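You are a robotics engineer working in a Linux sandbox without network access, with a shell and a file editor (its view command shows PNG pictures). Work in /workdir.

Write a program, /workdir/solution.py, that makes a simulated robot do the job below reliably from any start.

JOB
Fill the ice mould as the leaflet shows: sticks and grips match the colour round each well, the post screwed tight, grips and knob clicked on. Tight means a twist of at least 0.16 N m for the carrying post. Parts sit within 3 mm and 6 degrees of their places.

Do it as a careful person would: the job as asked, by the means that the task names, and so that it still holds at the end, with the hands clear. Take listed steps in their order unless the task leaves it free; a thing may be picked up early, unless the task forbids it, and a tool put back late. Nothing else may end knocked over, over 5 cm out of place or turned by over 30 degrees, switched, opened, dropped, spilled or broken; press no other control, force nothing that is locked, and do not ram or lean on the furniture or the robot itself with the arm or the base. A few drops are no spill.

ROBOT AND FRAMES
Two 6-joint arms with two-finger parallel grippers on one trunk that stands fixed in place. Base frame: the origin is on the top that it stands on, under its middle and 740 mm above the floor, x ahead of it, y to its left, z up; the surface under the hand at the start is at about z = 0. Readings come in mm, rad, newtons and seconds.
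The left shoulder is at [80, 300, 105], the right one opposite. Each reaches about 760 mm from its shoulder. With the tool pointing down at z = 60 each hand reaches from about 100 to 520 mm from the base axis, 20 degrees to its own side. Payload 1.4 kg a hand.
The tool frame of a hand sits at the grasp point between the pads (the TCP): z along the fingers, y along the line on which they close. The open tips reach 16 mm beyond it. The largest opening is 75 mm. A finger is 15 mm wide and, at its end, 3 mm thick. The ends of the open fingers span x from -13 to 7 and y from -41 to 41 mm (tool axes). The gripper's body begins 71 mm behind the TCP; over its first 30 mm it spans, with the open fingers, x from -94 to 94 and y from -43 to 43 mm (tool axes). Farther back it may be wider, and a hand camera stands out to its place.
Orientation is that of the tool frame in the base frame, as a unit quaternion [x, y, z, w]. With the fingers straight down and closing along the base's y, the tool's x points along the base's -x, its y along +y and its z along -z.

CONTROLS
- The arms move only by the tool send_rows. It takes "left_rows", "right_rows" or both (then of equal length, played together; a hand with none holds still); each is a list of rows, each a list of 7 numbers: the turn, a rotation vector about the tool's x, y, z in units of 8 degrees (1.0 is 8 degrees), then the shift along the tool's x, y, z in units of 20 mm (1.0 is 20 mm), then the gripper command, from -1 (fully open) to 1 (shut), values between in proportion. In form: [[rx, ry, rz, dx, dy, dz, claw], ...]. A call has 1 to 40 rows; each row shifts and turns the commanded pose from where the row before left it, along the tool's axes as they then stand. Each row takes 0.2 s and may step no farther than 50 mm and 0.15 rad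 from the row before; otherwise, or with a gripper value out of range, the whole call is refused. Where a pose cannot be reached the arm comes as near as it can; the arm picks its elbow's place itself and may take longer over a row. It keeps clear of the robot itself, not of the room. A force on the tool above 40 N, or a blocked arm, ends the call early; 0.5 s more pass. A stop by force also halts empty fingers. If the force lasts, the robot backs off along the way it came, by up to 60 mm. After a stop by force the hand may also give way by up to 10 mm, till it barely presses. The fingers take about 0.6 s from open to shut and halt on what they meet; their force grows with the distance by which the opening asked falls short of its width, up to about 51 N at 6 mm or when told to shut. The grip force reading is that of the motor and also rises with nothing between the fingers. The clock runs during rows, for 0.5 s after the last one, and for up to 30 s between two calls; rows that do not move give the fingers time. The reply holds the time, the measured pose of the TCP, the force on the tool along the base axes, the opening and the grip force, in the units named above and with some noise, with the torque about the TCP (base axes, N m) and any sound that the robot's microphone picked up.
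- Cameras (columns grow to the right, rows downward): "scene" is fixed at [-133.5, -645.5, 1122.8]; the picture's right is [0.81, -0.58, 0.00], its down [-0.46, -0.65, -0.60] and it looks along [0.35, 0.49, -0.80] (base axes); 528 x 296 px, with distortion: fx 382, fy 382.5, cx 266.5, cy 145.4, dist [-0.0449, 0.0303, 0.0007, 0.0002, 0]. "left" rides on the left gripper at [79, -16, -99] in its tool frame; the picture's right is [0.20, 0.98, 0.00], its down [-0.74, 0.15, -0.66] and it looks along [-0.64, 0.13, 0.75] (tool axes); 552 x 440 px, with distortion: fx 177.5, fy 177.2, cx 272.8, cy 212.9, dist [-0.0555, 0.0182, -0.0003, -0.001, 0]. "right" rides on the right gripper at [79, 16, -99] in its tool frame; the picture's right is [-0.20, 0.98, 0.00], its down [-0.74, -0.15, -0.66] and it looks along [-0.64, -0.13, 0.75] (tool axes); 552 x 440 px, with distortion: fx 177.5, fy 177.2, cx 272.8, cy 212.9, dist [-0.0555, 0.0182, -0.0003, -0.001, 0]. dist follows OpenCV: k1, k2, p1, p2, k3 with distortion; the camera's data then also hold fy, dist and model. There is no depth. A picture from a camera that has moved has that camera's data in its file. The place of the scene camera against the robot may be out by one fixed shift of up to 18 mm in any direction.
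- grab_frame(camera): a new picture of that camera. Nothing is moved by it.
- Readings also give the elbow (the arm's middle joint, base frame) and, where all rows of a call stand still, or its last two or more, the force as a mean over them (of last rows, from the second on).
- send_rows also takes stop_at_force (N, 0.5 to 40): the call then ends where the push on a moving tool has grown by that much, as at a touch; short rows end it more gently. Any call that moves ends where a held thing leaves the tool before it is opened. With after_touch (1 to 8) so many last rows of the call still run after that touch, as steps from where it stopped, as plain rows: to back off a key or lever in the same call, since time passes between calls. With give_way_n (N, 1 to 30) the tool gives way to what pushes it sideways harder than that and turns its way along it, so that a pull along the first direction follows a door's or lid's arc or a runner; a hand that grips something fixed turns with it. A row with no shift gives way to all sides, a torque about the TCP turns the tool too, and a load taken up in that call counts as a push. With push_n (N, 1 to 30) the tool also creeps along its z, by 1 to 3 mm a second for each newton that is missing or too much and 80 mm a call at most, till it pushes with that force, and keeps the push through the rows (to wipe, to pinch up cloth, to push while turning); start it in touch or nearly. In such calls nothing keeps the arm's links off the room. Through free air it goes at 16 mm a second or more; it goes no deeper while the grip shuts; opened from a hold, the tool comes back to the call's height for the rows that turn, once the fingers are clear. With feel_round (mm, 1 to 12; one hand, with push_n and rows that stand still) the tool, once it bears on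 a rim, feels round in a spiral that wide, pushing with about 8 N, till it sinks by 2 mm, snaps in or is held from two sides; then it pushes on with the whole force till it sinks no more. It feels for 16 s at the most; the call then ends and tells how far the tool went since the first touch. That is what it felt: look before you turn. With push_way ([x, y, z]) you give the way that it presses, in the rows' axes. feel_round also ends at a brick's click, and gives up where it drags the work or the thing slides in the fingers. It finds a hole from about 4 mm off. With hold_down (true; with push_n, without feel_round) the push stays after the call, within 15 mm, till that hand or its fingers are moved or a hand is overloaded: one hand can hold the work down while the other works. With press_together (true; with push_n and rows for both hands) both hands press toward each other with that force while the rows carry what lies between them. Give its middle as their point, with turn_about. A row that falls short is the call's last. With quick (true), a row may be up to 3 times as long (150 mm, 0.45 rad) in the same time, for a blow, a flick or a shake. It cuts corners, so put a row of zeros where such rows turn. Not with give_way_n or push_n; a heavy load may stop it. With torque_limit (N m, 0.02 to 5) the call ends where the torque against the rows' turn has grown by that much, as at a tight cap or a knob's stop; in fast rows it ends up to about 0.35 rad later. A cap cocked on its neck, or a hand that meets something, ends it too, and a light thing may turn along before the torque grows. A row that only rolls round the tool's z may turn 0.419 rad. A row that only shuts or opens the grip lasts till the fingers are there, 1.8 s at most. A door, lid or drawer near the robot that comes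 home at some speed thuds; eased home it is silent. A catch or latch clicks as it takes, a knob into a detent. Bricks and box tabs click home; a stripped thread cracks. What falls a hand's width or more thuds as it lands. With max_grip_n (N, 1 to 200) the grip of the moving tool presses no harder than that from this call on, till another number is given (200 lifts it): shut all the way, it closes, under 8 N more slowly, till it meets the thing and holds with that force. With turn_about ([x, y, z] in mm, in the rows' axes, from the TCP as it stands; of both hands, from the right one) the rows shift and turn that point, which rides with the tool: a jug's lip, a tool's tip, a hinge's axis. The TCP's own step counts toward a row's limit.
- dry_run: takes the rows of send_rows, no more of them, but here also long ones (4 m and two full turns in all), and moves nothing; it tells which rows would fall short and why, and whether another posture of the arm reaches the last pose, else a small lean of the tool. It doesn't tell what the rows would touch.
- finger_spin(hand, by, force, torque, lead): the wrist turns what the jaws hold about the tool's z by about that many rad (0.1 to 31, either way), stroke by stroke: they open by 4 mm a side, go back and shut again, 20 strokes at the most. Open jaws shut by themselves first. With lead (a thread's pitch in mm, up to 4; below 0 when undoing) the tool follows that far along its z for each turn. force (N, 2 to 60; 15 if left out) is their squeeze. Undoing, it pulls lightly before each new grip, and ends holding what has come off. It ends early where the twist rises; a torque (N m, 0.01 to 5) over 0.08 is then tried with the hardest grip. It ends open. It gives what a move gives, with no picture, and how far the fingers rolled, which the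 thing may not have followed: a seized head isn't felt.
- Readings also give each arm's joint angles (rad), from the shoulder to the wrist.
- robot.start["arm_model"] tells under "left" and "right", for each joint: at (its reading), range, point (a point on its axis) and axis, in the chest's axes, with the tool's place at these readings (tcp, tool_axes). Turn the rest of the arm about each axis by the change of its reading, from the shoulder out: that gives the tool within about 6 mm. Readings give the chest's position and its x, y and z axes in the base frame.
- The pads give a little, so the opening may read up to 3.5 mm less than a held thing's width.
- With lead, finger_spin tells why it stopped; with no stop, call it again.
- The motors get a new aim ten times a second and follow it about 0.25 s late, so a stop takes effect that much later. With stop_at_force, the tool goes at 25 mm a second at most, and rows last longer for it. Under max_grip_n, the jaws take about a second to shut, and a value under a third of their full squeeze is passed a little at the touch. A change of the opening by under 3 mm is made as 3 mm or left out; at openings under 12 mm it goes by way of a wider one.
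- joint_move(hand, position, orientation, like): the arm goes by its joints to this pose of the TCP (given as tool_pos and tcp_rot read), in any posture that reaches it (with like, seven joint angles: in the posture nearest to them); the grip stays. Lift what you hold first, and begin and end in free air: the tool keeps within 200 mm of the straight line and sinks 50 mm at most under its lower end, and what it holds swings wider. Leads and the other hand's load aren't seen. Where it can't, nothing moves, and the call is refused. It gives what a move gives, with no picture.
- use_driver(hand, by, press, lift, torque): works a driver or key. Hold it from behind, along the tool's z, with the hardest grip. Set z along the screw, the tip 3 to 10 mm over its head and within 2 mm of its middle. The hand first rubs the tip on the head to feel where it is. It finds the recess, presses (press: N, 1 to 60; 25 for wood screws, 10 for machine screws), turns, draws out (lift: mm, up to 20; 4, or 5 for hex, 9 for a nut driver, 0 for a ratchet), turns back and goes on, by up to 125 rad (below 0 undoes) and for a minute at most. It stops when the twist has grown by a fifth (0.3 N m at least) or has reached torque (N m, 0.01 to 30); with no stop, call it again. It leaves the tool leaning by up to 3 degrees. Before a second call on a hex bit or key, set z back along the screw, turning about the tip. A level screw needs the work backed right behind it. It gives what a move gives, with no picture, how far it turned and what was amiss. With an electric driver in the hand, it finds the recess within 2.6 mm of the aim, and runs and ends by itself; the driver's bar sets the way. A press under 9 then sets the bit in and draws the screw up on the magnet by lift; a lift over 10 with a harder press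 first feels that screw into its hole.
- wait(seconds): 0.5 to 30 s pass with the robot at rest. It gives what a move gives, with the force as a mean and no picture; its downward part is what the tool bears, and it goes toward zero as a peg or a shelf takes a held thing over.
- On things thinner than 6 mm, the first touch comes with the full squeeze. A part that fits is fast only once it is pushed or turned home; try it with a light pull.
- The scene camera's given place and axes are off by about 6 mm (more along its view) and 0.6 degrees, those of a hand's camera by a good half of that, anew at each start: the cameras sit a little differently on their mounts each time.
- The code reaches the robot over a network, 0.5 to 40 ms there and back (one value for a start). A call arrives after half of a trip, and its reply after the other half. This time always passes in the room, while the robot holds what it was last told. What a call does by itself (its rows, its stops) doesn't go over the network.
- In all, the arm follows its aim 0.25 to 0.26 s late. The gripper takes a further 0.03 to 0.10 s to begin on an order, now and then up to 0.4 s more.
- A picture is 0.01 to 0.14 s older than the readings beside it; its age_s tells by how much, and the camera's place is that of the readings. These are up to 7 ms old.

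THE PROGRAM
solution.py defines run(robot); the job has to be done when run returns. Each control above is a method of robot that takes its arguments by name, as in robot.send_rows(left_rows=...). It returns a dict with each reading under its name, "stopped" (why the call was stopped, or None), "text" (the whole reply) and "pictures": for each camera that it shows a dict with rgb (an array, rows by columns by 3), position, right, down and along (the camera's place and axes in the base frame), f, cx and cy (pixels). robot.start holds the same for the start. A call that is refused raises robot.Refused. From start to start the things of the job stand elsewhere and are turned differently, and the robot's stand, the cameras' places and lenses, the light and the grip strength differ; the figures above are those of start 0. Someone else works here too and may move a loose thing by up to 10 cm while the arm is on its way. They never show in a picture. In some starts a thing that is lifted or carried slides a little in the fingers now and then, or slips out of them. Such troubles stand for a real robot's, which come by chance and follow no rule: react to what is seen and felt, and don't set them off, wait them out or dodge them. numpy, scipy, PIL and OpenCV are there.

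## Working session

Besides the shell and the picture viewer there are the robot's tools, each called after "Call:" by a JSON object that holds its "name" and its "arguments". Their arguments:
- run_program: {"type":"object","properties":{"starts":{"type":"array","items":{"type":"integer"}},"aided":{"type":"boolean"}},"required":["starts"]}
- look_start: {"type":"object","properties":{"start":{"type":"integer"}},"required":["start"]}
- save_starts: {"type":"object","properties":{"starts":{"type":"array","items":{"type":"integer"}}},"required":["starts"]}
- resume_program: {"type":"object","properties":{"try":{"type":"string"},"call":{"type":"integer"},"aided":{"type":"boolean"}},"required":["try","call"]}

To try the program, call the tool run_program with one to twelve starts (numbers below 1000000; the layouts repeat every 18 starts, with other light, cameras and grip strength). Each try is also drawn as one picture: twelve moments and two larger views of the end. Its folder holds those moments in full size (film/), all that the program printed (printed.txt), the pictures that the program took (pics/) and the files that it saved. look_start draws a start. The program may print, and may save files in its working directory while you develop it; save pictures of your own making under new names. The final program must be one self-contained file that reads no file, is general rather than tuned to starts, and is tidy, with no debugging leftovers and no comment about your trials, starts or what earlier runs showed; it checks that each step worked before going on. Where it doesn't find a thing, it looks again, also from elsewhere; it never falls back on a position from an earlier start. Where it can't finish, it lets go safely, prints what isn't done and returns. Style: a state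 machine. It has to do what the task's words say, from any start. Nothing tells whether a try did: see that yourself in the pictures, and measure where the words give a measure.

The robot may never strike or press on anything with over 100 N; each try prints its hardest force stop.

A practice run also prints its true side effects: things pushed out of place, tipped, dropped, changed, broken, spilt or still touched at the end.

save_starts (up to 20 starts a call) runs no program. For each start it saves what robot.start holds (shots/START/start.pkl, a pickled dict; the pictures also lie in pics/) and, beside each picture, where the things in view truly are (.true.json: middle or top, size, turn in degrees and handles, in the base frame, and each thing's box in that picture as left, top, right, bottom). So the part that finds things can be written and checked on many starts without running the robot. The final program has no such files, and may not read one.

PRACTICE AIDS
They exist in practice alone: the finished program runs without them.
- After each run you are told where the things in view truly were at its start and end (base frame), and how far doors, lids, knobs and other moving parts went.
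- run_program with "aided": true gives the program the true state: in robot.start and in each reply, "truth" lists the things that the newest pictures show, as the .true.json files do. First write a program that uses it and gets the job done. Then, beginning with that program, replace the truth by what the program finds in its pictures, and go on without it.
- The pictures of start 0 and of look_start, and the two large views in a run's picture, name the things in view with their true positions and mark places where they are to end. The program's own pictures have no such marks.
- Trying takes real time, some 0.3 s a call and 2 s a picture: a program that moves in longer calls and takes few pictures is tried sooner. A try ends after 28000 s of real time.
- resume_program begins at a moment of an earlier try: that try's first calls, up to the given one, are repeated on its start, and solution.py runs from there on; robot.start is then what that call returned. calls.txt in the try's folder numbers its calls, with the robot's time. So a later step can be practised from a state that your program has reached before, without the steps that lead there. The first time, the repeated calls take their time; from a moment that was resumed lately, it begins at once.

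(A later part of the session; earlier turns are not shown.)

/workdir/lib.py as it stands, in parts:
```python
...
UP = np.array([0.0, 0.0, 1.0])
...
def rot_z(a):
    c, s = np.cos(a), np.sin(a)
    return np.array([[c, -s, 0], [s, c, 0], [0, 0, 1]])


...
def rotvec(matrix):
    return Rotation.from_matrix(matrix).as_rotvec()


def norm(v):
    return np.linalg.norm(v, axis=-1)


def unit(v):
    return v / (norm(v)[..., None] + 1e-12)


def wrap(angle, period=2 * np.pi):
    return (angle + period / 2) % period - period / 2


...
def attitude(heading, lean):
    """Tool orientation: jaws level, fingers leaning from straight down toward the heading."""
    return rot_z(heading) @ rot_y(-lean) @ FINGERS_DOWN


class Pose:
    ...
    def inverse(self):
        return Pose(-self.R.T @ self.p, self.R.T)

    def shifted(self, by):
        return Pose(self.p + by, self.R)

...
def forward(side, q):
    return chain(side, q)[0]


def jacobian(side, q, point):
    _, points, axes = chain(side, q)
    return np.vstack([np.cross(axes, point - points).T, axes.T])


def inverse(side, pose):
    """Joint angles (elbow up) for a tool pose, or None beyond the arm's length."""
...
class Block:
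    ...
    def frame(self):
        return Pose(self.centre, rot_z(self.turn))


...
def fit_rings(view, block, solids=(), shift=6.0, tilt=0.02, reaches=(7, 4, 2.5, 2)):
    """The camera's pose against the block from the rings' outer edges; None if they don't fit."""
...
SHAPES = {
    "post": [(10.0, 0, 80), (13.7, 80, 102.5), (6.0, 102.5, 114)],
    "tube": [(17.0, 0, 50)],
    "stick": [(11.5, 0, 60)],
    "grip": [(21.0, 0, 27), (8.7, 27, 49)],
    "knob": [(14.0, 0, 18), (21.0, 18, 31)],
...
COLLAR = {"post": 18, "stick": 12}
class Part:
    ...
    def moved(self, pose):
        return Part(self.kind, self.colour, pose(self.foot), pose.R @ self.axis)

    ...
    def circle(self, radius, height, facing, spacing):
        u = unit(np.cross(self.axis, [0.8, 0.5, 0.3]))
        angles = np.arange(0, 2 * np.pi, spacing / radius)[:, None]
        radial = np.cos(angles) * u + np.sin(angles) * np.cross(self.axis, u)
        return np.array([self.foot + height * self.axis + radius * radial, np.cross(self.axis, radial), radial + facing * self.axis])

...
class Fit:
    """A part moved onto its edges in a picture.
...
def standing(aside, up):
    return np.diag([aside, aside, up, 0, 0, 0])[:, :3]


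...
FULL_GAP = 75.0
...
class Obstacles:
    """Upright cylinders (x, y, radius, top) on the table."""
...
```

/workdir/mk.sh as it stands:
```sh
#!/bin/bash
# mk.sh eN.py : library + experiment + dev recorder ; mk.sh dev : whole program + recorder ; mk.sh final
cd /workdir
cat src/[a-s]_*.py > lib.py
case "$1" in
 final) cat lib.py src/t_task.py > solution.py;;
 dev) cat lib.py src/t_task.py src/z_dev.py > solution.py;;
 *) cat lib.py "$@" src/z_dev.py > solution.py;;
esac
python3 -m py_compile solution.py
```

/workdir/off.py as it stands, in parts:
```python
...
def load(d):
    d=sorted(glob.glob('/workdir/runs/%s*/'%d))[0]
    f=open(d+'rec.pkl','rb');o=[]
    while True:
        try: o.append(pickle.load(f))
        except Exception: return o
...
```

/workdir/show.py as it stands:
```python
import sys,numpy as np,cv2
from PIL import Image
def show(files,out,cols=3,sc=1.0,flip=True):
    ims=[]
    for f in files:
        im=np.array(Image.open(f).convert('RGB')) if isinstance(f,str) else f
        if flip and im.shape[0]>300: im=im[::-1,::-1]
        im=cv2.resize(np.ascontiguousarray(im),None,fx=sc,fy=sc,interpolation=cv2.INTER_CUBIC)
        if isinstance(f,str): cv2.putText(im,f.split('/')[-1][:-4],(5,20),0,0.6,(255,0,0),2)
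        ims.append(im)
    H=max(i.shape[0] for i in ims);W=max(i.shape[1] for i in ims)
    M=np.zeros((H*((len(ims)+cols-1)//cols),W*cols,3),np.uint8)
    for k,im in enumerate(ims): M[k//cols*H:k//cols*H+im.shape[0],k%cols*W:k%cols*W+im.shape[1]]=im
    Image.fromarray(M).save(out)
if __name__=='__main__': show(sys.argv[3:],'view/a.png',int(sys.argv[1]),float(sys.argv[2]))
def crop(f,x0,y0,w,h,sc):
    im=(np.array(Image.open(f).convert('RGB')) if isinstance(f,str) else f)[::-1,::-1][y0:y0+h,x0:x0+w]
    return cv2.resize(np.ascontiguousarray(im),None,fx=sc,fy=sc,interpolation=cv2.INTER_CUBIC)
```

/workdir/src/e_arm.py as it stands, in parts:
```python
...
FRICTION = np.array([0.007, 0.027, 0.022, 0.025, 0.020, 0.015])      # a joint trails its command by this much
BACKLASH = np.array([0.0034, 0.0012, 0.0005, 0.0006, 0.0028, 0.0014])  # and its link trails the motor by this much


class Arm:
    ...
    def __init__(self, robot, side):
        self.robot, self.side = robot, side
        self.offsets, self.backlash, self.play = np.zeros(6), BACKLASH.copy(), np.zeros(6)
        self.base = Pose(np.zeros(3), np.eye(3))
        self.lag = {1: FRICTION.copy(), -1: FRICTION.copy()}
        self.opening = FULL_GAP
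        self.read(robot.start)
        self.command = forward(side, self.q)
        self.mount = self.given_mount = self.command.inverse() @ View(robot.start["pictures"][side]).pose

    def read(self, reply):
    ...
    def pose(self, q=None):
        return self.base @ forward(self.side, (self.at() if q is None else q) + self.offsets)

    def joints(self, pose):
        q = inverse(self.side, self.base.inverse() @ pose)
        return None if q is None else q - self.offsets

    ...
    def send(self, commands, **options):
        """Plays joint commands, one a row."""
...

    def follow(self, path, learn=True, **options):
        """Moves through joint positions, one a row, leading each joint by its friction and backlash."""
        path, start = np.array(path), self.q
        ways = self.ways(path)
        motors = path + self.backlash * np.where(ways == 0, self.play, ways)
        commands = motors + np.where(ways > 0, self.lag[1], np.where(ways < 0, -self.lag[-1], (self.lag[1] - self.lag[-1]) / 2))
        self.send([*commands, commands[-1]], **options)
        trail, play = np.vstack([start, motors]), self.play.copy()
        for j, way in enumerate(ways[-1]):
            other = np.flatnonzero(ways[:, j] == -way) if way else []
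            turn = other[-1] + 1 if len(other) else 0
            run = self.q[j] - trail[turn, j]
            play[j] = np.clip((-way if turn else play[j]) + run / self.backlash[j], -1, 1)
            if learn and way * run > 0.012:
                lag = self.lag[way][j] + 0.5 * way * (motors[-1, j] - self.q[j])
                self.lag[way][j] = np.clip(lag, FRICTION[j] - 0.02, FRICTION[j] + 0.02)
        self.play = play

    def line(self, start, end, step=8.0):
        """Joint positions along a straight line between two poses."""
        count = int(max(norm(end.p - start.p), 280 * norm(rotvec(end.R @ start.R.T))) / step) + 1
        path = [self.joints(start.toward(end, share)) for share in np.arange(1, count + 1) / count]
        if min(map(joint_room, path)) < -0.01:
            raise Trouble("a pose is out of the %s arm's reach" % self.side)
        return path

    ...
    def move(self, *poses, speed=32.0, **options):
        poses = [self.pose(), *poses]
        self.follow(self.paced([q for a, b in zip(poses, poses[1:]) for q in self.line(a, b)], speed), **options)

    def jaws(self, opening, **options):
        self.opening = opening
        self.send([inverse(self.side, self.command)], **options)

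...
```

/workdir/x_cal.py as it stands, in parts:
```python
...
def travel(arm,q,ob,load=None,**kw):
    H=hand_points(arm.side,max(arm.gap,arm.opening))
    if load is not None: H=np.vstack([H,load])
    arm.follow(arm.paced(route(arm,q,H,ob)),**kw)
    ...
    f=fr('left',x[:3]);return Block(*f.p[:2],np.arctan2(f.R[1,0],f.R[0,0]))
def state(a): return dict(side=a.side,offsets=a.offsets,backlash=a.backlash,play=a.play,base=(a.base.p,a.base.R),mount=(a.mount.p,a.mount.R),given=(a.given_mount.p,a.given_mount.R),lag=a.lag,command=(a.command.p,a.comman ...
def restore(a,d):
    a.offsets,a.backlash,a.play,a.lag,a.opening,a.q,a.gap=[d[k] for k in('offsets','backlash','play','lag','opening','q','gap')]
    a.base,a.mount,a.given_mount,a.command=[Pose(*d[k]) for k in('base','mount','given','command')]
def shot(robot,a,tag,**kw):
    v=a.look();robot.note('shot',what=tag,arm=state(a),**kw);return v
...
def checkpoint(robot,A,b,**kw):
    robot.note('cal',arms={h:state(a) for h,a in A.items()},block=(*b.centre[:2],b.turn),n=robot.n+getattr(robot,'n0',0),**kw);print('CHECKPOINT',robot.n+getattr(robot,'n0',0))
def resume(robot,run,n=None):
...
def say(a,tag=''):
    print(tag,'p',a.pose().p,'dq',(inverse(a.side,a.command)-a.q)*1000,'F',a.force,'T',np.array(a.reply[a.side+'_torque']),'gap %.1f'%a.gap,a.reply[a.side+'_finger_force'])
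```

```bash
cd /workdir && cat runs/009_start0/log.txt; cat off.py; cat runs/009_start0/calls.txt | tail -15
```

```text
hover p [326.51 -34.21  54.82] dq [  6.87  22.03  14.86 -23.73  21.93   2.79] F [ 1.  -0.3  3.6] T [-0.07  0.18  0.06] gap 0.0 39.1
20 p [326.28 -34.23  50.49] dq [  6.11  21.28  15.07 -25.21  21.39   2.93] F [0.3 0.2 3. ] T [-0.07  0.16  0.06] gap 0.0 38.7
16 p [325.74 -34.7   47.99] dq [  5.96  25.72  16.14 -31.41  21.46   2.91] F [ 1.2 -1.6  7.7] T [-0.07  0.2   0.06] gap 0.0 39.4
12 p [325.9  -34.71  47.87] dq [  6.21  31.24  25.42 -45.51  21.35   2.94] F [0.9 0.6 9.8] T [-0.13  0.24  0.02] gap 0.0 39.9
8 p [325.9  -34.64  47.64] dq [  5.38  37.07  33.97 -59.23  19.71   2.84] F [ 0.9  0.2 13.7] T [-0.14  0.24  0.01] gap 0.0 39.4
4 p [325.78 -34.68  47.47] dq [  5.25  44.64  40.32 -71.35  19.76   2.83] F [ 0.4 -1.1 15.2] T [-0.16  0.27  0.07] gap 0.0 39.5
0 p [325.6  -34.6   47.16] dq [  5.03  53.72  43.75 -79.99  19.86   0.8 ] F [-0.8 -1.9 16.8] T [-0.15  0.32  0.06] gap 0.0 39.1
-4 p [325.68 -34.63  46.86] dq [  5.    62.58  47.57 -88.91  19.87   2.8 ] F [-0.8 -1.6 18.1] T [-0.16  0.35  0.1 ] gap 0.0 39.4
-8 p [325.57 -34.73  46.59] dq [  4.99  72.64  49.93 -97.18  19.87   2.8 ] F [-2.3 -3.6 21. ] T [-0.16  0.36  0.04] gap 0.0 39.6
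-12 p [325.46 -34.31  46.32] dq [   4.02   79.89   56.41 -108.96   19.43    0.91] F [-2.6 -4.5 23.5] T [-0.22  0.36  0.07] gap 0.0 39.1
-16 p [325.47 -34.58  46.14] dq [   4.78   89.85   59.64 -118.98   19.97    0.77] F [-4.6 -4.6 24.7] T [-0.26  0.42  0.03] gap 0.0 39.1
-20 p [325.31 -34.86  45.76] dq [   4.6   102.54   57.88 -123.72   19.05    0.76] F [-4.7 -5.8 26.6] T [-0.26  0.41  0.05] gap 0.0 39.9
up p [325.36 -34.81  46.07] dq [   4.6    92.36   45.78 -100.71   19.04    0.76] F [-5.5 -6.7 22.9] T [-0.19  0.31  0.08] gap 0.0 39.1
up p [325.54 -34.81  46.68] dq [  4.7   82.91  34.09 -78.68  19.     2.77] F [-5.8 -6.6 18. ] T [-0.03  0.18  0.08] gap 0.0 39.1
up p [325.58 -34.85  46.9 ] dq [  4.82  73.63  20.81 -55.7   18.95   2.78] F [-6.2 -8.3 14.3] T [0.02 0.14 0.03] gap 0.0 39.4
up p [325.44 -34.9   47.11] dq [  4.69  64.12   8.34 -34.9   19.     2.76] F [-6.6 -8.2 10.2] T [0.08 0.08 0.08] gap 0.0 39.2
hover p [326.06 -34.5   54.91] dq [ -6.72  23.66  14.83 -24.98 -14.32 -15.76] F [0.1 0.5 3.4] T [-0.19  0.08 -0.07] gap 0.0 38.8
20 p [325.95 -34.52  49.42] dq [ -6.96  23.54   8.63 -17.74 -14.24 -15.8 ] F [-0.2  0.2  3. ] T [-0.15  0.09 -0.09] gap 0.0 39.5
16 p [326.53 -34.56  47.71] dq [ -5.74  25.86  15.26 -26.23 -13.83 -15.88] F [0.6 0.1 5.6] T [-0.19  0.11 -0.11] gap 0.0 39.4
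12 p [326.4  -34.51  47.52] dq [ -4.57  30.81  24.91 -41.54 -10.39 -15.75] F [ 0.  -0.8  8.4] T [-0.21  0.12 -0.06] gap 0.0 39.0
8 p [326.34 -34.29  47.2 ] dq [ -3.02  35.75  33.77 -55.36  -5.54 -15.77] F [ 0.1 -0.6 10.9] T [-0.24  0.14 -0.05] gap 0.0 39.8
4 p [325.7  -33.67  47.01] dq [ -1.37  43.85  37.84 -64.28   3.6  -15.72] F [ 1.6 -0.4 15.5] T [-0.33  0.18 -0.04] gap 0.0 39.1
0 p [325.44 -33.57  46.9 ] dq [  0.22  53.19  41.07 -73.03   8.69 -15.76] F [ 0.6 -2.3 17.2] T [-0.3   0.18 -0.02] gap 0.0 39.6
-4 p [325.41 -33.59  46.54] dq [  2.52  61.21  45.21 -82.57  14.03 -15.83] F [-0.6 -2.6 18. ] T [-0.33  0.22  0.03] gap 0.0 39.5
-8 p [325.18 -33.48  46.31] dq [  1.84  71.8   46.96 -89.91  13.88 -15.78] F [-1.5 -4.5 20.1] T [-0.36  0.21 -0.01] gap 0.0 39.4
-12 p [325.19 -33.47  46.05] dq [   3.45   78.69   53.75 -103.05   17.6   -15.69] F [-2.  -5.4 22.2] T [-0.32  0.24  0.01] gap 0.0 39.3
-16 p [325.31 -33.5   45.74] dq [   5.09   86.65   58.77 -114.05   20.83  -15.8 ] F [-2.4 -6.1 24.9] T [-0.37  0.24  0.03] gap 0.0 39.9
-20 p [325.04 -33.49  45.49] dq [   4.91   97.21   60.79 -122.54   20.91  -18.82] F [-3.4 -7.2 26.5] T [-0.36  0.29  0.05] gap 0.0 39.5
up p [325.11 -33.58  45.75] dq [   5.17   86.55   49.18 -100.18   20.84  -18.79] F [-2.7 -6.  22.7] T [-0.34  0.26  0.01] gap 0.0 39.3
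up p [325.26 -33.67  46.22] dq [  5.53  77.02  37.07 -77.74  20.62 -18.85] F [-4.3 -7.4 18.9] T [-0.26  0.16  0.03] gap 0.0 39.9
up p [325.2  -33.72  46.5 ] dq [  5.54  67.28  24.75 -56.03  20.64 -18.79] F [-4.5 -7.5 14.8] T [-0.11  0.08  0.09] gap 0.0 39.5
up p [325.06 -33.69  46.78] dq [  5.31  58.05  11.91 -34.32  20.76 -18.75] F [-4.7 -7.6 11.4] T [-0.01  0.06  0.01] gap 0.0 39.3
hover p [326.79 -34.43  53.59] dq [  4.62  20.83  14.84 -22.47  16.13  16.3 ] F [ 1.1 -1.3  3.7] T [-0.08  0.15  0.12] gap 0.0 39.7
   #38 dry_run: None ['every row is in reach']
every row is in reach
time: 126.5
left_tool_pos: [321.1, 330.7, 198.6]
left_tcp_rot: [-0.025, 0.974, 0.016, 0.226]
left_contact_force: [1.7, 0.2, 1.8]
left_mean force: [1.83, 0.28, 1.3]
left_torque: [-0.09, 0.07, -0.05]
left_finger_gap: 75.0
left_finger_force: 0.0
left_joint angles: [-0.11, -0.251, 0.0, 1.77, 1.166, 1.566, -0.059]
left_elbow: [15.0, 295.1, 361.0]
right_tool_pos: [331.6, -24.5, 49.2]
right_tcp_rot: [-0.398, 0.887, 0.081, 0.221]
right_contact_force: [1.4, 0.2, 13.3]
right_mean force: [0.76, -0.67, 7.89]
right_torque: [-0.13, 0.26, 0.12]
right_finger_gap: 0.0
right_finger_force: 39.5
right_joint angles: [0.803, 0.218, 0.0, 1.915, 0.536, 1.585, -0.042]
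right_elbow: [113.9, -243.8, 363.1]
right joints allow a turn about the tool's z of: [2.094, -2.094]
chest position: [0.1, -0.0, 105.0]
chest axes: [[1.0, 0.0, 0.0001], [0.0, 1.0, 0.0], [-0.0001, 0.0, 1.0]]
push_n p [326.17 -35.32  47.5 ] dq [ 5.11 14.86 -2.15 -3.16 15.91 14.36] F [ 1.4  0.2 13.3] T [-0.13  0.26  0.12] gap 0.0 39.5
still p [326.17 -35.32  47.5 ] dq [ 5.11 14.86 -2.15 -3.16 15.91 14.36] F [ 0.6 -0.6 12.5] T [-0.16  0.26  0.08] gap 0.0 38.7
   #41 dry_run: None ['every row is in reach']
every row is in reach
up30 p [324.49 -36.85  50.41] dq [  4.92  16.21  11.49 -31.11  16.    14.34] F [-1.6 -2.8 -3.4] T [ 0.16 -0.05  0.1 ] gap 0.0 39.5
   #43 send_rows: stopped in row 7 (right hand): the force on the tool changed by as much as was asked; the commanded pose now lies on the row's line, as far along as the tool got ["stopped in row 7 (right hand): the force on the tool changed by as much as was asked; the commanded pose now lies on the row's line, as far along as the tool got"]
time: 130.9
left_tool_pos: [321.1, 330.2, 198.4]
left_tcp_rot: [-0.024, 0.974, 0.015, 0.226]
left_contact_force: [0.4, -0.3, 0.8]
left_torque: [-0.01, -0.02, -0.02]
left_finger_gap: 75.0
left_finger_force: 0.1
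left_joint angles: [-0.11, -0.251, 0.0, 1.77, 1.164, 1.564, -0.059]
left_elbow: [15.0, 295.1, 361.0]
right_tool_pos: [331.2, -25.2, 50.2]
right_tcp_rot: [-0.397, 0.888, 0.08, 0.219]
right_contact_force: [0.1, -0.1, 0.4]
right_torque: [-0.06, 0.05, 0.02]
right_finger_gap: 0.0
right_finger_force: 39.0
right_joint angles: [0.803, 0.216, 0.0, 1.911, 0.543, 1.585, -0.042]
right_elbow: [113.1, -245.0, 362.9]
right joints allow a turn about the tool's z of: [2.094, -2.094]
chest position: [0.1, -0.0, 105.0]
chest axes: [[1.0, 0.0, 0.0], [0.0, 1.0, 0.0], [0.0, 0.0, 1.0]]
stopped in row 7 (right hand): the force on the tool changed by as much as was asked; the commanded pose now lies on the row's line, as far along as the tool got
stop p [325.78 -35.93  48.56] dq [  5.46  16.48   0.97 -10.69  15.76  14.4 ] F [ 0.1 -0.1  0.4] T [-0.06  0.05  0.02] gap 0.0 39.0
still p [325.53 -35.85  48.61] dq [  4.38  16.28   1.64 -12.03  13.37   9.51] F [-1.  -2.9 -0.7] T [0.05 0.03 0.1 ] gap 0.0 39.4
up30 p [323.6  -36.44  64.82] dq [   2.23   16.8    74.41 -113.49   12.85    7.37] F [ 1.6 -0.6 -4.7] T [ 0.15 -0.05  0.06] gap 0.0 39.4
joint_move p [329.11 -33.12  87.56] dq [ -4.18 -27.23 -16.65  33.38  -7.17  -6.75] F [-1.3  0.3 -4.2] T [ 0.07 -0.13  0.  ] gap 0.0 39.7
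time: 134.2
left_tool_pos: [321.1, 330.2, 198.4]
left_tcp_rot: [-0.024, 0.974, 0.015, 0.226]
left_contact_force: [0.1, 0.1, 0.0]
left_torque: [-0.02, 0.04, 0.0]
left_finger_gap: 75.0
left_finger_force: 0.1
left_joint angles: [-0.11, -0.251, 0.0, 1.77, 1.164, 1.564, -0.059]
left_elbow: [15.0, 295.1, 361.0]
right_tool_pos: [334.9, -22.5, 89.2]
right_tcp_rot: [-0.394, 0.89, 0.08, 0.217]
right_contact_force: [-1.3, 0.3, -4.2]
right_torque: [0.07, -0.13, 0.0]
right_finger_gap: 0.0
right_finger_force: 39.7
right_joint angles: [0.801, 0.201, 0.0, 1.772, 0.703, 1.585, -0.037]
right_elbow: [111.1, -248.1, 363.9]
chest position: [0.1, -0.0, 105.0]
chest axes: [[1.0, 0.0, 0.0], [0.0, 1.0, 0.0], [0.0, 0.0, 1.0]]
exc p [300.47 -42.15  69.94] dq [ 5.82 20.55  8.75 25.95 20.26 16.13] F [ 1.  -1.   3.2] T [ 0.14 -0.03  0.11] gap 0.0 39.4
exc p [353.73 -33.5  132.7 ] dq [ -5.34 -20.69 -17.63 -15.22 -21.09 -16.78] F [-1.9 -0.1 -2.9] T [-0.11  0.07 -0.13] gap 0.0 39.3
exc p [300.22 -42.24  69.89] dq [ 4.23 15.39 15.79 17.19 17.08 14.18] F [-0.1 -1.8  1.2] T [0.17 0.01 0.11] gap 0.0 39.5
from lib import *
import pickle,glob,sys,time
from show import show
np.set_printoptions(precision=2,suppress=True,linewidth=200)
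def load(d):
    d=sorted(glob.glob('/workdir/runs/%s*/'%d))[0]
    f=open(d+'rec.pkl','rb');o=[]
    while True:
        try: o.append(pickle.load(f))
        except Exception: return o
class Fake:
    def __init__(s,start): s.start=start
    def grab_frame(s,camera): return s.pic
def draw(v,curves,sc=2,pose=None,box=None,col=(255,0,0)):
    im=cv2.resize(np.clip(v.rgb,0,255).astype(np.uint8),None,fx=sc,fy=sc,interpolation=cv2.INTER_CUBIC)
    for k,X in enumerate(curves):
        if len(X)==0: continue
        uv=v.pixels(X,pose) if X.shape[-1]==3 else X
        for u in uv:
            if abs(u).max()<2000: cv2.circle(im,tuple(np.round(((u+.5)*sc-.5)*8).astype(int)),7,[(255,0,0),(0,255,255),(255,255,0),(0,0,255)][k%4] if col is None else col,-1,cv2.LINE_AA,3)
    if box is not None:
        x,y,w,h=[int(b*sc) for b in box];im=np.pad(im,((h,h),(w,w),(0,0)))[y+h-h//2:y+2*h-h//2,x+w-w//2:x+2*w-w//2]
    return im[::-1,::-1].copy()
def rings(b): return np.repeat(b.well(np.arange(6)),40,0)+RING_RADIUS*np.tile(level(np.arange(40)*np.pi/20),(6,1))
exec(open('/workdir/x_cal.py').read())
def tparts(truth,G=None):
    o=[]
    for t in truth:
        n=t['name'].split()
        if n[1] not in SHAPES: continue
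        col={'cucumber':'green','carrot':'orange','beetroot':'purple'}.get(n[0],n[0] if n[1]=='grip' else None)
        p=Part(n[1],col,[*t['centre'][:2],t['foot_top_z'][0]]);o.append(p.moved(G) if G else p)
    return o
def shots(run):
    R=load(run);F=Fake(R[0][2]);A={h:Arm(F,h) for h in SIDE};o=[]
    for i,(name,kw,r) in enumerate(R):
        if name=='note' and kw=='shot':
            a=A[r['arm']['side']];restore(a,r['arm']);F.pic=R[i-1][2];v=a.look();v.side=a.side;v.note=r;v.truth=F.pic.get('truth');v.tool=a.pose();v.mount=a.mount;o.append(v)
    return o,R
def align(v,R):
    b=Block(*v.note['block']);t=[t for n,k,r in R if n!='note' for t in r.get('truth') or [] if 'block' in t['name']][-1]
    tb=Block(*t['centre'][:2],b.turn+wrap(np.radians(t['yaw']+120)-b.turn,np.pi/3));return b.frame()@tb.frame().inverse()
71 120.0 s send_rows
72 122.1 s send_rows
73 125.1 s send_rows
74 125.1 s dry_run
75 126.5 s send_rows
76 127.6 s send_rows
77 127.7 s dry_run
78 129.0 s send_rows
79 130.9 s send_rows
80 132.0 s send_rows
81 133.4 s send_rows
82 134.2 s joint_move
83 135.5 s send_rows
84 137.1 s send_rows
85 138.6 s send_rows
```

```bash
cd /workdir && cat > g1.py <<'E'
from off import *
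R=load('009_start0')
N=[r for n,k,r in R if n=='note' and k=='push']
T=[];D=[]
for r in N:
    q=r['q'];J=jacobian('right',q,forward('right',q).p);J[:3]/=1000
    w=np.r_[r['r']['right_contact_force'],r['r']['right_torque']]
    tau=-J.T@w
    T.append(tau);D.append(r['qc']-q)
T=np.array(T);D=np.array(D)
for j in range(6):
    A=np.c_[D[:,j],np.ones(len(D))];x,res,*_=np.linalg.lstsq(A,T[:,j],rcond=None);print(j,x,np.std(A@x-T[:,j]))
for t,d in zip(T,D): print(t,d*1000)
# all free moves too
E
python3 g1.py
```

```text
0 [14.7   0.39] 0.3158449080874314
1 [83.37  0.34] 1.0156337475311192
2 [99.55 -0.15] 0.4780091386568733
3 [-1.69 -0.12] 0.64567373417661
4 [-0.38  0.05] 0.13964815916679296
5 [8.6  0.03] 0.03997157128156898
[-0.03  0.96  0.88  0.13  0.07  0.03] [  6.11  21.28  15.07 -25.21  21.39   2.93]
[ 0.71  2.62  2.1   0.28 -0.24  0.11] [  5.96  25.72  16.14 -31.41  21.46   2.91]
[0.07 3.4  3.11 0.68 0.02 0.01] [  6.21  31.24  25.42 -45.51  21.35   2.94]
[ 0.18  4.8   4.23  0.89 -0.05  0.02] [  5.38  37.07  33.97 -59.23  19.71   2.84]
[ 0.34  5.25  4.26  0.66 -0.12  0.09] [  5.25  44.64  40.32 -71.35  19.76   2.83]
[ 0.23  5.73  4.3   0.44 -0.04  0.05] [  5.03  53.72  43.75 -79.99  19.86   0.8 ]
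[0.11 6.19 4.75 0.57 0.03 0.07] [  5.    62.58  47.57 -88.91  19.87   2.8 ]
[ 0.3   7.1   4.88  0.22 -0.06  0.03] [  4.99  72.64  49.93 -97.18  19.87   2.8 ]
[ 0.43  7.93  5.36  0.18 -0.16  0.09] [   4.02   79.89   56.41 -108.96   19.43    0.91]
[-0.05  8.21  5.21 -0.13  0.06 -0.01] [   4.78   89.85   59.64 -118.98   19.97    0.77]
[ 0.22  8.85  5.55 -0.15 -0.07  0.04] [   4.6   102.54   57.88 -123.72   19.05    0.76]
[ 0.22  7.55  4.13 -0.59 -0.08  0.08] [   4.6    92.36   45.78 -100.71   19.04    0.76]
[ 0.11  5.96  2.76 -0.79 -0.    0.05] [  4.7   82.91  34.09 -78.68  19.     2.77]
[ 0.51  4.58  1.19 -1.36 -0.16  0.03] [  4.82  73.63  20.81 -55.7   18.95   2.78]
[ 0.32  3.15 -0.08 -1.64 -0.07  0.06] [  4.69  64.12   8.34 -34.9   19.     2.76]
[-0.02  0.93  0.76  0.04  0.04 -0.11] [ -6.96  23.54   8.63 -17.74 -14.24 -15.8 ]
[ 0.25  1.88  1.69  0.31 -0.02 -0.1 ] [ -5.74  25.86  15.26 -26.23 -13.83 -15.88]
[ 0.28  2.83  2.21  0.25  0.04 -0.08] [ -4.57  30.81  24.91 -41.54 -10.39 -15.75]
[ 0.24  3.73  3.01  0.44  0.12 -0.07] [ -3.02  35.75  33.77 -55.36  -5.54 -15.77]
[ 0.59  5.4   4.76  0.99  0.09 -0.01] [ -1.37  43.85  37.84 -64.28   3.6  -15.72]
[ 0.81  5.93  4.69  0.68  0.07 -0.03] [  0.22  53.19  41.07 -73.03   8.69 -15.76]
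[ 0.51  6.11  4.54  0.45  0.24 -0.06] [  2.52  61.21  45.21 -82.57  14.03 -15.83]
[ 0.82  6.75  4.6   0.17  0.15 -0.11] [  1.84  71.8   46.96 -89.91  13.88 -15.78]
[ 0.91  7.47  4.95  0.11  0.23 -0.14] [   3.45   78.69   53.75 -103.05   17.6   -15.69]
[ 0.97  8.38  5.52  0.12  0.27 -0.13] [   5.09   86.65   58.77 -114.05   20.83  -15.8 ]
[ 0.97  8.85  5.54 -0.1   0.36 -0.18] [   4.91   97.21   60.79 -122.54   20.91  -18.82]
[ 0.88  7.57  4.8  -0.06  0.27 -0.17] [   5.17   86.55   49.18 -100.18   20.84  -18.79]
[ 0.8   6.18  3.08 -0.7   0.18 -0.18] [  5.53  77.02  37.07 -77.74  20.62 -18.85]
[ 0.71  4.83  1.89 -0.9   0.14 -0.11] [  5.54  67.28  24.75 -56.03  20.64 -18.79]
[ 0.77  3.65  0.84 -1.13  0.07 -0.19] [  5.31  58.05  11.91 -34.32  20.76 -18.75]
```

```bash
cd /workdir && cat > g2.py <<'E'
from off import *
R=load('009_start0')
N=[r for n,k,r in R if n=='note' and k=='push']
K=np.array([80,80,80,10,10,10.])
for r in N:
    q=r['q'];T=forward('right',q);tip=T([2,0,16]);J=jacobian('right',q,tip);J[:3]/=1000
    n=np.linalg.svd(J[:3,1:4])[2][-1];n=n/n[2]
    dq=r['qc']-q;tau=K*dq
    Jt=jacobian('right',q,T.p);Jt[:3]/=1000
    w=-np.linalg.solve(Jt.T,tau);F3=-np.linalg.lstsq(Jt[:3].T,tau,rcond=None)[0]
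    print((q-N[0]['q'])*1000,'n',n,'full',w,'F3',F3,'read',np.r_[r['r']['right_contact_force'],r['r']['right_torque']])
E
python3 g2.py
```

```text
[0. 0. 0. 0. 0. 0.] n [ 0.54 -0.88  1.  ] full [ 0.86 -1.61  6.25 -0.07  0.74  0.19] F3 [-0.66 -1.88  5.16] read [ 0.3   0.2   3.   -0.07  0.16  0.06]
[ 0.14  0.85  9.15 -9.32 -0.07  0.02] n [ 0.54 -0.87  1.  ] full [ 0.26 -2.19  7.17 -0.02  0.7   0.19] F3 [-1.16 -2.35  6.21] read [ 1.2  -1.6   7.7  -0.07  0.2   0.06]
[ -0.11   0.84   9.86 -10.72   0.04  -0.01] n [ 0.53 -0.87  1.  ] full [ 1.57 -0.9  10.25 -0.57  1.26  0.18] F3 [-1.07 -2.32  7.79] read [ 0.9   0.6   9.8  -0.13  0.24  0.02]
[  0.73   0.76  11.06 -12.5    1.68   0.09] n [ 0.53 -0.87  1.  ] full [ 2.45  0.33 13.19 -1.1   1.71  0.16] F3 [-1.21 -2.26  9.4 ] read [ 0.9   0.2  13.7  -0.14  0.24  0.01]
[  0.86  -0.84  14.24 -15.88   1.63   0.1 ] n [ 0.53 -0.87  1.  ] full [ 2.54  0.47 15.77 -1.35  1.96  0.15] F3 [-1.65 -2.67 11.31] read [ 0.4  -1.1  15.2  -0.16  0.27  0.07]
[  1.08  -3.71  20.1  -22.74   1.53   2.13] n [ 0.53 -0.87  1.  ] full [ 1.52 -0.45 17.75 -1.3   1.91  0.14] F3 [-2.51 -3.48 13.44] read [-0.8  -1.9  16.8  -0.15  0.32  0.06]
[  1.11  -6.15  25.35 -29.31   1.52   0.13] n [ 0.53 -0.87  1.  ] full [ 0.74 -1.32 19.82 -1.28  1.9   0.16] F3 [-3.3  -4.27 15.54] read [-0.8  -1.6  18.1  -0.16  0.35  0.1 ]
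[  1.11  -9.56  31.83 -36.53   1.52   0.13] n [ 0.52 -0.86  1.  ] full [-0.69 -2.81 21.69 -1.1   1.74  0.17] F3 [-4.37 -5.35 17.86] read [-2.3  -3.6  21.   -0.16  0.36  0.04]
[  2.09  -9.94  33.96 -40.24   1.96   2.02] n [ 0.52 -0.86  1.  ] full [-0.69 -2.4  24.28 -1.41  1.98  0.14] F3 [-4.87 -5.63 19.7 ] read [-2.6  -4.5  23.5  -0.22  0.36  0.07]
[  1.33 -12.8   39.11 -45.69   1.42   2.16] n [ 0.52 -0.86  1.  ] full [-1.74 -3.76 26.4  -1.29  1.93  0.15] F3 [-5.79 -6.74 22.05] read [-4.6  -4.6  24.7  -0.26  0.42  0.03]
[  1.51 -18.16  49.   -56.41   2.34   2.17] n [ 0.52 -0.86  1.  ] full [-4.8  -6.86 27.62 -0.7   1.35  0.17] F3 [-7.59 -8.51 24.85] read [-4.7  -5.8  26.6  -0.26  0.41  0.05]
[  1.51 -18.88  48.8  -56.22   2.35   2.17] n [ 0.52 -0.86  1.  ] full [-5.84 -7.96 23.1  -0.05  0.7   0.18] F3 [-7.24 -8.17 22.1 ] read [-5.5  -6.7  22.9  -0.19  0.31  0.08]
[  1.41 -19.83  47.67 -55.03   2.38   0.16] n [ 0.52 -0.86  1.  ] full [-6.87 -9.16 18.76  0.6   0.05  0.21] F3 [-6.93 -7.9  19.51] read [-5.8  -6.6  18.   -0.03  0.18  0.08]
[  1.29 -20.44  47.61 -54.78   2.44   0.15] n [ 0.52 -0.86  1.  ] full [ -8.35 -10.75  14.08   1.38  -0.71   0.22] F3 [-6.78 -7.78 16.93] read [-6.2  -8.3  14.3   0.02  0.14  0.03]
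[  1.42 -20.31  46.22 -52.33   2.39   0.17] n [ 0.52 -0.86  1.  ] full [ -9.61 -12.03   9.62   2.07  -1.4    0.23] F3 [-6.57 -7.54 14.34] read [-6.6  -8.2  10.2   0.08  0.08  0.08]
[ -90.29    1.02   13.01   29.32 -363.25 -709.92] n [ 0.53 -0.87  1.  ] full [-4.09 -0.71  4.83 -0.23 -0.6  -0.38] F3 [-2.62 -1.29  5.32] read [-0.2   0.2   3.   -0.15  0.09 -0.09]
[ -91.52    4.14   16.45   22.31 -363.65 -709.85] n [ 0.52 -0.86  1.  ] full [-2.37  0.05  6.82 -0.66 -0.12 -0.21] F3 [-2.23 -1.2   6.09] read [ 0.6   0.1   5.6  -0.19  0.11 -0.11]
[ -92.68    4.85   16.65   22.11 -367.1  -709.98] n [ 0.52 -0.86  1.  ] full [-0.27  0.93  9.96 -1.24  0.54  0.04] F3 [-1.95 -1.22  7.57] read [ 0.   -0.8   8.4  -0.21  0.12 -0.06]
[ -94.23    5.81   17.4    20.43 -371.95 -709.96] n [ 0.52 -0.86  1.  ] full [ 1.67  1.56 12.87 -1.74  1.15  0.27] F3 [-1.68 -1.33  9.  ] read [ 0.1  -0.6  10.9  -0.24  0.14 -0.05]
[ -95.88    3.82   22.72   13.86 -381.09 -710.  ] n [ 0.52 -0.86  1.  ] full [ 1.45  0.55 14.9  -1.71  1.24  0.36] F3 [-2.16 -2.2  10.95] read [ 1.6  -0.4  15.5  -0.33  0.18 -0.04]
[ -97.47    0.82   28.63    7.11 -386.18 -709.96] n [ 0.52 -0.86  1.  ] full [ 0.63 -0.81 16.9  -1.62  1.19  0.38] F3 [-2.85 -3.33 13.13] read [ 0.6  -2.3  17.2  -0.3   0.18 -0.02]
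[ -99.77   -0.63   33.41    1.16 -391.52 -709.89] n [ 0.51 -0.85  1.  ] full [ 0.52 -1.87 18.99 -1.62  1.29  0.45] F3 [-3.25 -4.33 15.08] read [-0.6  -2.6  18.   -0.33  0.22  0.03]
[ -99.09   -4.43   40.36   -6.98 -391.36 -709.94] n [ 0.51 -0.85  1.  ] full [-1.45 -3.3  20.79 -1.48  0.98  0.35] F3 [-4.43 -5.48 17.47] read [-1.5  -4.5  20.1  -0.36  0.21 -0.01]
[-100.7    -4.29   42.02   -9.32 -395.09 -710.03] n [ 0.51 -0.85  1.  ] full [-0.58 -3.49 23.46 -1.78  1.33  0.52] F3 [-4.56 -6.04 19.26] read [-2.   -5.4  22.2  -0.32  0.24  0.01]
[-102.35   -5.02   45.23  -13.8  -398.31 -709.92] n [ 0.51 -0.85  1.  ] full [-0.52 -4.23 25.8  -1.9   1.48  0.6 ] F3 [-4.95 -6.9  21.23] read [-2.4  -6.1  24.9  -0.37  0.24  0.03]
[-102.16   -8.11   51.22  -20.77 -398.4  -706.9 ] n [ 0.5  -0.85  1.  ] full [-2.37 -5.63 27.73 -1.78  1.22  0.49] F3 [-6.1  -8.13 23.66] read [-3.4  -7.2  26.5  -0.36  0.29  0.05]
[-102.43   -8.57   50.74  -19.93 -398.33 -706.93] n [ 0.51 -0.85  1.  ] full [-3.59 -6.1  23.31 -1.11  0.69  0.26] F3 [-5.72 -7.69 20.87] read [-2.7  -6.   22.7  -0.34  0.26  0.01]
[-102.78   -9.64   50.24  -19.16 -398.11 -706.88] n [ 0.51 -0.85  1.  ] full [-5.21 -6.88 18.88 -0.36  0.06 -0.  ] F3 [-5.5  -7.44 18.29] read [-4.3  -7.4  18.9  -0.26  0.16  0.03]
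[-102.8   -10.01   49.44  -17.63 -398.13 -706.93] n [ 0.51 -0.85  1.  ] full [-6.87 -7.61 14.42  0.38 -0.56 -0.26] F3 [-5.32 -7.15 15.68] read [-4.5  -7.5  14.8  -0.11  0.08  0.09]
[-102.56  -10.38   48.64  -16.11 -398.25 -706.97] n [ 0.51 -0.85  1.  ] full [-8.83 -8.49  9.9   1.16 -1.25 -0.55] F3 [-5.26 -6.93 13.16] read [-4.7  -7.6  11.4  -0.01  0.06  0.01]
```

```bash
cd /workdir
cat e5.py; python3 - <<'E'
from off import *
R=load('009_start0')
for t in R[0][2]['truth'][:20]: print(t)
E
```

```text
def run(robot):
    rad=np.radians
    A,b=prelude(robot);ob=rough_obstacles(b)
    for h,a in A.items():
        s=SIDE[h]
        for dx,dy,z,hd,ln in ((-30,240,165,0,12),(-100,240,150,-25*s,0),(40,240,170,20*s,22),(-60,300,150,30*s,5)):
            T=Pose([b.centre[0]+dx,b.centre[1]+s*dy,z],attitude(rad(hd),rad(ln)));q=a.joints(T)
            while joint_room(q)<.08 and ln<40:
                ln+=3;T=Pose(T.p,attitude(rad(hd),rad(ln)));q=a.joints(T)
            travel(a,q,ob);shot(robot,a,'tray',block=(*b.centre[:2],b.turn));print(h,T.p,ln,a.pose().p-T.p)
        park(a,ob)
{'name': 'freezer block', 'centre': [353.0, -12.0, 22.0], 'size': [200.0, 200.0, 44.0], 'yaw': -84.0, 'tilt': 0, 'foot_top_z': [0.0, 44.0]}
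{'name': 'mould tube', 'centre': [262.0, 335.0, 29.0], 'size': [34.0, 34.0, 50.0], 'yaw': -90.0, 'tilt': 0, 'foot_top_z': [4.0, 54.0]}
{'name': 'cucumber stick', 'centre': [397.0, 185.0, 34.0], 'size': [23.0, 23.0, 60.0], 'yaw': -90.0, 'tilt': 0, 'foot_top_z': [4.0, 64.0]}
{'name': 'mould tube', 'centre': [262.0, 260.0, 29.0], 'size': [34.0, 34.0, 50.0], 'yaw': -90.0, 'tilt': 0, 'foot_top_z': [4.0, 54.0]}
{'name': 'carrot stick', 'centre': [397.0, 335.0, 34.0], 'size': [23.0, 23.0, 60.0], 'yaw': -90.0, 'tilt': 0, 'foot_top_z': [4.0, 64.0]}
{'name': 'mould tube', 'centre': [262.0, 185.0, 29.0], 'size': [34.0, 34.0, 50.0], 'yaw': -90.0, 'tilt': 0, 'foot_top_z': [4.0, 54.0]}
{'name': 'beetroot stick', 'centre': [457.0, 260.0, 34.0], 'size': [23.0, 23.0, 60.0], 'yaw': -90.0, 'tilt': 0, 'foot_top_z': [4.0, 64.0]}
{'name': 'mould tube', 'centre': [322.0, 335.0, 29.0], 'size': [34.0, 34.0, 50.0], 'yaw': -90.0, 'tilt': 0, 'foot_top_z': [4.0, 54.0]}
{'name': 'cucumber stick', 'centre': [457.0, 335.0, 34.0], 'size': [23.0, 23.0, 60.0], 'yaw': -90.0, 'tilt': 0, 'foot_top_z': [4.0, 64.0]}
{'name': 'mould tube', 'centre': [322.0, 260.0, 29.0], 'size': [34.0, 34.0, 50.0], 'yaw': -90.0, 'tilt': 0, 'foot_top_z': [4.0, 54.0]}
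{'name': 'carrot stick', 'centre': [457.0, 185.0, 34.0], 'size': [23.0, 23.0, 60.0], 'yaw': -90.0, 'tilt': 0, 'foot_top_z': [4.0, 64.0]}
{'name': 'mould tube', 'centre': [322.0, 185.0, 29.0], 'size': [34.0, 34.0, 50.0], 'yaw': -90.0, 'tilt': 0, 'foot_top_z': [4.0, 54.0]}
{'name': 'beetroot stick', 'centre': [397.0, 260.0, 34.0], 'size': [23.0, 23.0, 60.0], 'yaw': -90.0, 'tilt': 0, 'foot_top_z': [4.0, 64.0]}
{'name': 'carrying post', 'centre': [444.0, -209.0, 61.0], 'size': [28.0, 28.0, 114.0], 'yaw': -90.0, 'tilt': 0, 'foot_top_z': [4.0, 118.0]}
{'name': 'carrying knob', 'centre': [443.0, -304.0, 20.0], 'size': [42.0, 42.0, 31.0], 'yaw': -90.0, 'tilt': 0, 'foot_top_z': [4.0, 35.0]}
{'name': 'green grip', 'centre': [323.0, -258.0, 29.0], 'size': [42.0, 42.0, 49.0], 'yaw': -90.0, 'tilt': 0, 'foot_top_z': [4.0, 53.0]}
```

```bash
cd /workdir && python3 - <<'E'
s=open('src/e_arm.py').read()
s=s.replace('''# and its link trails the motor by this much
''','''# and its link trails the motor by this much
STIFFNESS = np.array([80.0, 80, 80, 10, 10, 10]) * 1000              # N mm for each rad
''')
s=s.replace('''    def follow(self, path, learn=True, **options):
        """Moves through joint positions, one a row, leading each joint by its friction and backlash."""''','''    def lead(self, q, wrench):
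        """How far the joints' commands have to run ahead for the tool to exert a force (N) and a torque (N mm)."""
        return jacobian(self.side, q, forward(self.side, q).p).T @ wrench / STIFFNESS

    def follow(self, path, learn=True, wrench=np.zeros(6), **options):
        """Moves through joint positions, one a row, leading each joint by its friction and backlash."""''')
s=s.replace('''        self.send([*commands, commands[-1]], **options)
''','''        commands += [self.lead(q, wrench + np.r_[self.weight * UP, 0, 0, 0]) for q in path]
        self.send([*commands, commands[-1]], **options)
''')
s=s.replace('''        self.opening = FULL_GAP
        self.read''','''        self.opening, self.weight = FULL_GAP, 0.0
        self.read''')
open('src/e_arm.py','w').write(s)
s=open('x_cal.py').read()
s=s.replace("opening=a.opening,q=a.q,gap=a.gap)","opening=a.opening,q=a.q,gap=a.gap,weight=a.weight)").replace("def restore(a,d):\n","def restore(a,d):\n    a.weight=d.get('weight',0.)\n")
open('x_cal.py','w').write(s)
E
cat > x_han.py <<'E'
rad=np.radians
GRASP={'post':97,'tube':45,'stick':62,'grip':50,'knob':37}
OPEN={'post':44,'tube':48,'stick':38,'grip':34,'knob':58}
def tparts(truth):
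    o=[]
    for t in truth:
        n=t['name'].split()
        if n[1] not in SHAPES: continue
        col={'cucumber':'green','carrot':'orange','beetroot':'purple'}.get(n[0],n[0] if n[1]=='grip' else None)
        o.append(Part(n[1],col,[*t['centre'][:2],t['foot_top_z'][0]]))
    return o
def world(robot,b):
    t=[t for t in robot.truth if 'block' in t['name']][0]
    tb=Block(*t['centre'][:2],b.turn+wrap(np.radians(t['yaw']+120)-b.turn,np.pi/3));G=b.frame()@tb.frame().inverse()
    return [p.moved(G) for p in tparts(robot.truth)]
def tell(robot,name,near=None):
    L=[t for t in robot.truth or [] if name in t['name']]
    if near is not None and L: L=[min(L,key=lambda t:norm(np.array(t['centre'])-near))]
    for t in L: print('   TRUE',t['name'],t['centre'],'yaw',t['yaw'],'tilt',t['tilt'],t['foot_top_z'],{k:v for k,v in t.items() if k not in('name','centre','size','yaw','tilt','foot_top_z')})
def obstacles(b,parts):
    c=b.centre
    return Obstacles([[*c[:2],101,31],[*c[:2],5,45],[c[0]+1e4,c[1],1e4-165,500],[60,300,60,150],[60,-300,60,150]]+[[*p.foot[:2],r,p.foot[2]+hi] for p in parts for r,lo,hi in p.shape])
def load_points(load): return np.vstack([load.circle(r,h,0,8)[0] for r,lo,hi in load.shape for h in (lo,hi)])
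def in_hand(a,v,load,wide=1.):
    T=a.pose();x,y,z=T.R.T;o=np.zeros(3)
    spread=wide*np.array([[*2*x,*o],[*.5*y,*o],[*2*z,*o],[*o,*.01*x],[*o,*.04*y],[*o,*.01*z]]).T
    f=Fit(v,load.moved(T),spread);new=f.part.moved(T.inverse())
    print('  in hand: foot',f.part.foot-load.moved(T).foot,'axis',f.part.axis*1000,'shown %.2f agreed %.2f'%(f.shown,f.agreed),'tool',new.foot)
    return new
def pick(robot,a,part,R,others,ob,force,weight=0.):
    k=part.kind;grasp=lambda p:Pose(p.foot+UP*GRASP[k],R)
    a.opening=OPEN[k]
    travel(a,a.joints(grasp(part).shifted(UP*40)),ob)
    v=shot(robot,a,'hover');f=Fit(v,part,standing(4,1),others,COLLAR.get(k,-1),(7,5,3,2));print('hover fit',f.part.foot-part.foot,'%.2f %.2f'%(f.shown,f.agreed));part=f.part
    a.move(grasp(part).shifted(UP*26),grasp(part));print('err',a.pose().p-grasp(part).p)
    v=shot(robot,a,'around');f=Fit(v,part,standing(2,1),others,COLLAR.get(k,-1));print('around fit',f.part.foot-part.foot,'%.2f %.2f'%(f.shown,f.agreed));part=f.part
    a.jaws(0,max_grip_n=force);say(a,'closed')
    load=part.moved(a.pose().inverse());load.foot[1]-=(load.foot+GRASP[k]*load.axis)[1]
    a.weight=weight;T=a.pose().shifted(UP*35);a.move(T,learn=False);print('lift err',a.pose().p-T.p);say(a,'lifted')
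    v=shot(robot,a,'held');load=in_hand(a,v,load);tell(robot,k,a.pose().p)
    return load
def upright(load,foot,heading):
    """tool pose that stands the load on foot"""
    ax=load.axis;y=unit(np.array([0,1.,0])-ax[1]*ax);M=np.array([np.cross(y,ax),y,ax])
    R=rot_z(heading)@M
    return Pose(foot-R@load.foot,R)
def sight(robot,a,b,load,solids,tag):
    v=shot(robot,a,tag);load=in_hand(a,v,load,.5)
    f=fit_rings(v,b,[*solids,load.moved(a.pose())],shift=4,tilt=.01,reaches=(7,4,2.5,2));G=v.pose@f[0].inverse()
    print('  block err',G(b.centre)-b.centre,rotvec(G.R)*1000,'%.2f'%f[2])
    return load,G
E
cat > e7.py <<'E'
def run(robot):
    A,b=resume(robot,'008_start0');P=world(robot,b);a=A['right']
    post=[p for p in P if p.kind=='post'][0];others=[p for p in P if p is not post]
    ob=obstacles(b,P+[Part('grip','green',[x,y,4]) for x in(263,323) for y in(-183,-258,-333)])
    az=lambda p:np.arctan2(p[1]+300,p[0]-60)
    load=pick(robot,a,post,attitude(az(post.foot),rad(24)),others,ob,200)
    ob=obstacles(b,others)
    hd=az(b.centre)+.7
    travel(a,a.joints(upright(load,b.centre+UP*32,hd)),ob,load_points(load));say(a,'over')
    load,G=sight(robot,a,b,load,[],'over');tell(robot,'post')
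    a.move(upright(load,G(b.centre+UP*19),hd))
    load,G=sight(robot,a,b,load,[],'near');tell(robot,'post');print('foot vs stud',G.inverse()(a.pose()(load.foot))-b.centre)
    checkpoint(robot,A,b,load=(load.foot,load.axis),G=(G.p,G.R),hd=hd)
    for z in range(16,-6,-3):
        a.follow([a.joints(upright(load,G(b.centre+UP*z),hd))]*2,learn=False);print(z,'foot',G.inverse()(a.pose()(load.foot))-b.centre,'F',a.force)
    load,G=sight(robot,a,b,load,[],'down');tell(robot,'post');print('foot vs stud',G.inverse()(a.pose()(load.foot))-b.centre)
    z=(G.inverse()(a.pose()(load.foot))-b.centre)[2]
    for k in range(1,8):
        a.follow(a.line(upright(load,G(b.centre+UP*(z-6)),hd-.2*(k-1)),upright(load,G(b.centre+UP*(z-6)),hd-.2*k),25),learn=False);print(k,'foot',G.inverse()(a.pose()(load.foot))-b.centre);say(a)
    load,G=sight(robot,a,b,load,[],'turned');tell(robot,'post');tell(robot,'block')
    for up in (0,4,8,12):
        a.follow([a.joints(upright(load,G(b.centre+UP*(z+up)),hd-1.4))]*2,learn=False);print(up,'foot',G.inverse()(a.pose()(load.foot))-b.centre,'F',a.force)
    shot(robot,a,'pulled');tell(robot,'post')
E
./mk.sh x_cal.py x_han.py e7.py
```

```text
(no output)
```

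Call:
{"name": "resume_program", "arguments": {"try": "008_start0", "call": 36, "aided": true}}

```text
start 0: the program ran to its end; ended at 110 s after 33 calls; force stops 0; side effects: im post is still touched; picture: runs/010_start0/film.png
truly, at the start (base frame, mm): freezer block middle [353.0, -12.0, 22.0], turned -84.0 degrees; mould tube middle [262.0, 335.0, 29.0], turned -90.0 degrees; cucumber stick middle [397.0, 185.0, 34.0], turned -90.0 degrees; mould tube middle [262.0, 260.0, 29.0], turned -90.0 degrees; carrot stick middle [397.0, 335.0, 34.0], turned -90.0 degrees; mould tube middle [262.0, 185.0, 29.0], turned -90.0 degrees; beetroot stick middle [457.0, 260.0, 34.0], turned -90.0 degrees; mould tube middle [322.0, 335.0, 29.0], turned -90.0 degrees; cucumber stick middle [457.0, 335.0, 34.0], turned -90.0 degrees; mould tube middle [322.0, 260.0, 29.0], turned -90.0 degrees; carrot stick middle [457.0, 185.0, 34.0], turned -90.0 degrees; mould tube middle [322.0, 185.0, 29.0], turned -90.0 degrees; beetroot stick middle [397.0, 260.0, 34.0], turned -90.0 degrees; carrying post middle [444.0, -209.0, 61.0], turned -90.0 degrees; carrying knob middle [443.0, -304.0, 20.0], turned -90.0 degrees; green grip middle [323.0, -258.0, 29.0], turned -90.0 degrees
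truly, at the end (base frame, mm): freezer block middle [346.0, -16.0, 23.0], turned -86.0 degrees; mould tube middle [262.0, 335.0, 29.0], turned -90.0 degrees; cucumber stick middle [397.0, 185.0, 34.0], turned -90.0 degrees; mould tube middle [262.0, 260.0, 29.0], turned -90.0 degrees; carrot stick middle [397.0, 335.0, 34.0], turned -90.0 degrees; mould tube middle [262.0, 185.0, 29.0], turned -90.0 degrees; beetroot stick middle [457.0, 260.0, 34.0], turned -90.0 degrees; mould tube middle [322.0, 335.0, 29.0], turned -90.0 degrees; cucumber stick middle [457.0, 335.0, 34.0], turned -90.0 degrees; mould tube middle [322.0, 260.0, 29.0], turned -90.0 degrees; carrot stick middle [457.0, 185.0, 34.0], turned -90.0 degrees; mould tube middle [322.0, 185.0, 29.0], turned -90.0 degrees; beetroot stick middle [397.0, 260.0, 34.0], turned -90.0 degrees; carrying post middle [346.0, -16.0, 91.0], turned -98.0 degrees; carrying knob middle [443.0, -304.0, 20.0], turned -90.0 degrees; green grip middle [323.0, -258.0, 29.0], turned -90.0 degrees
4.0 tilt 0 [0.0, 44.0] {}
0 foot [ 3.3  -0.28  1.51] F [ -1.9  -5.8 -16.1]
4 foot [ 2.01 -1.68  2.35] F [ -4.6  -9.4 -19.3]
8 foot [-2.2  -4.29  2.55] F [ -5.1 -10.4 -20.1]
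12 foot [-5.56 -7.11  3.68] F [ -7.1  -9.6 -22. ]
   TRUE carrying post [346.0, -16.0, 91.0] yaw -98.0 tilt 1 [34.0, 148.0] {}

real 153 s, cpu 1 s, 33 calls
```

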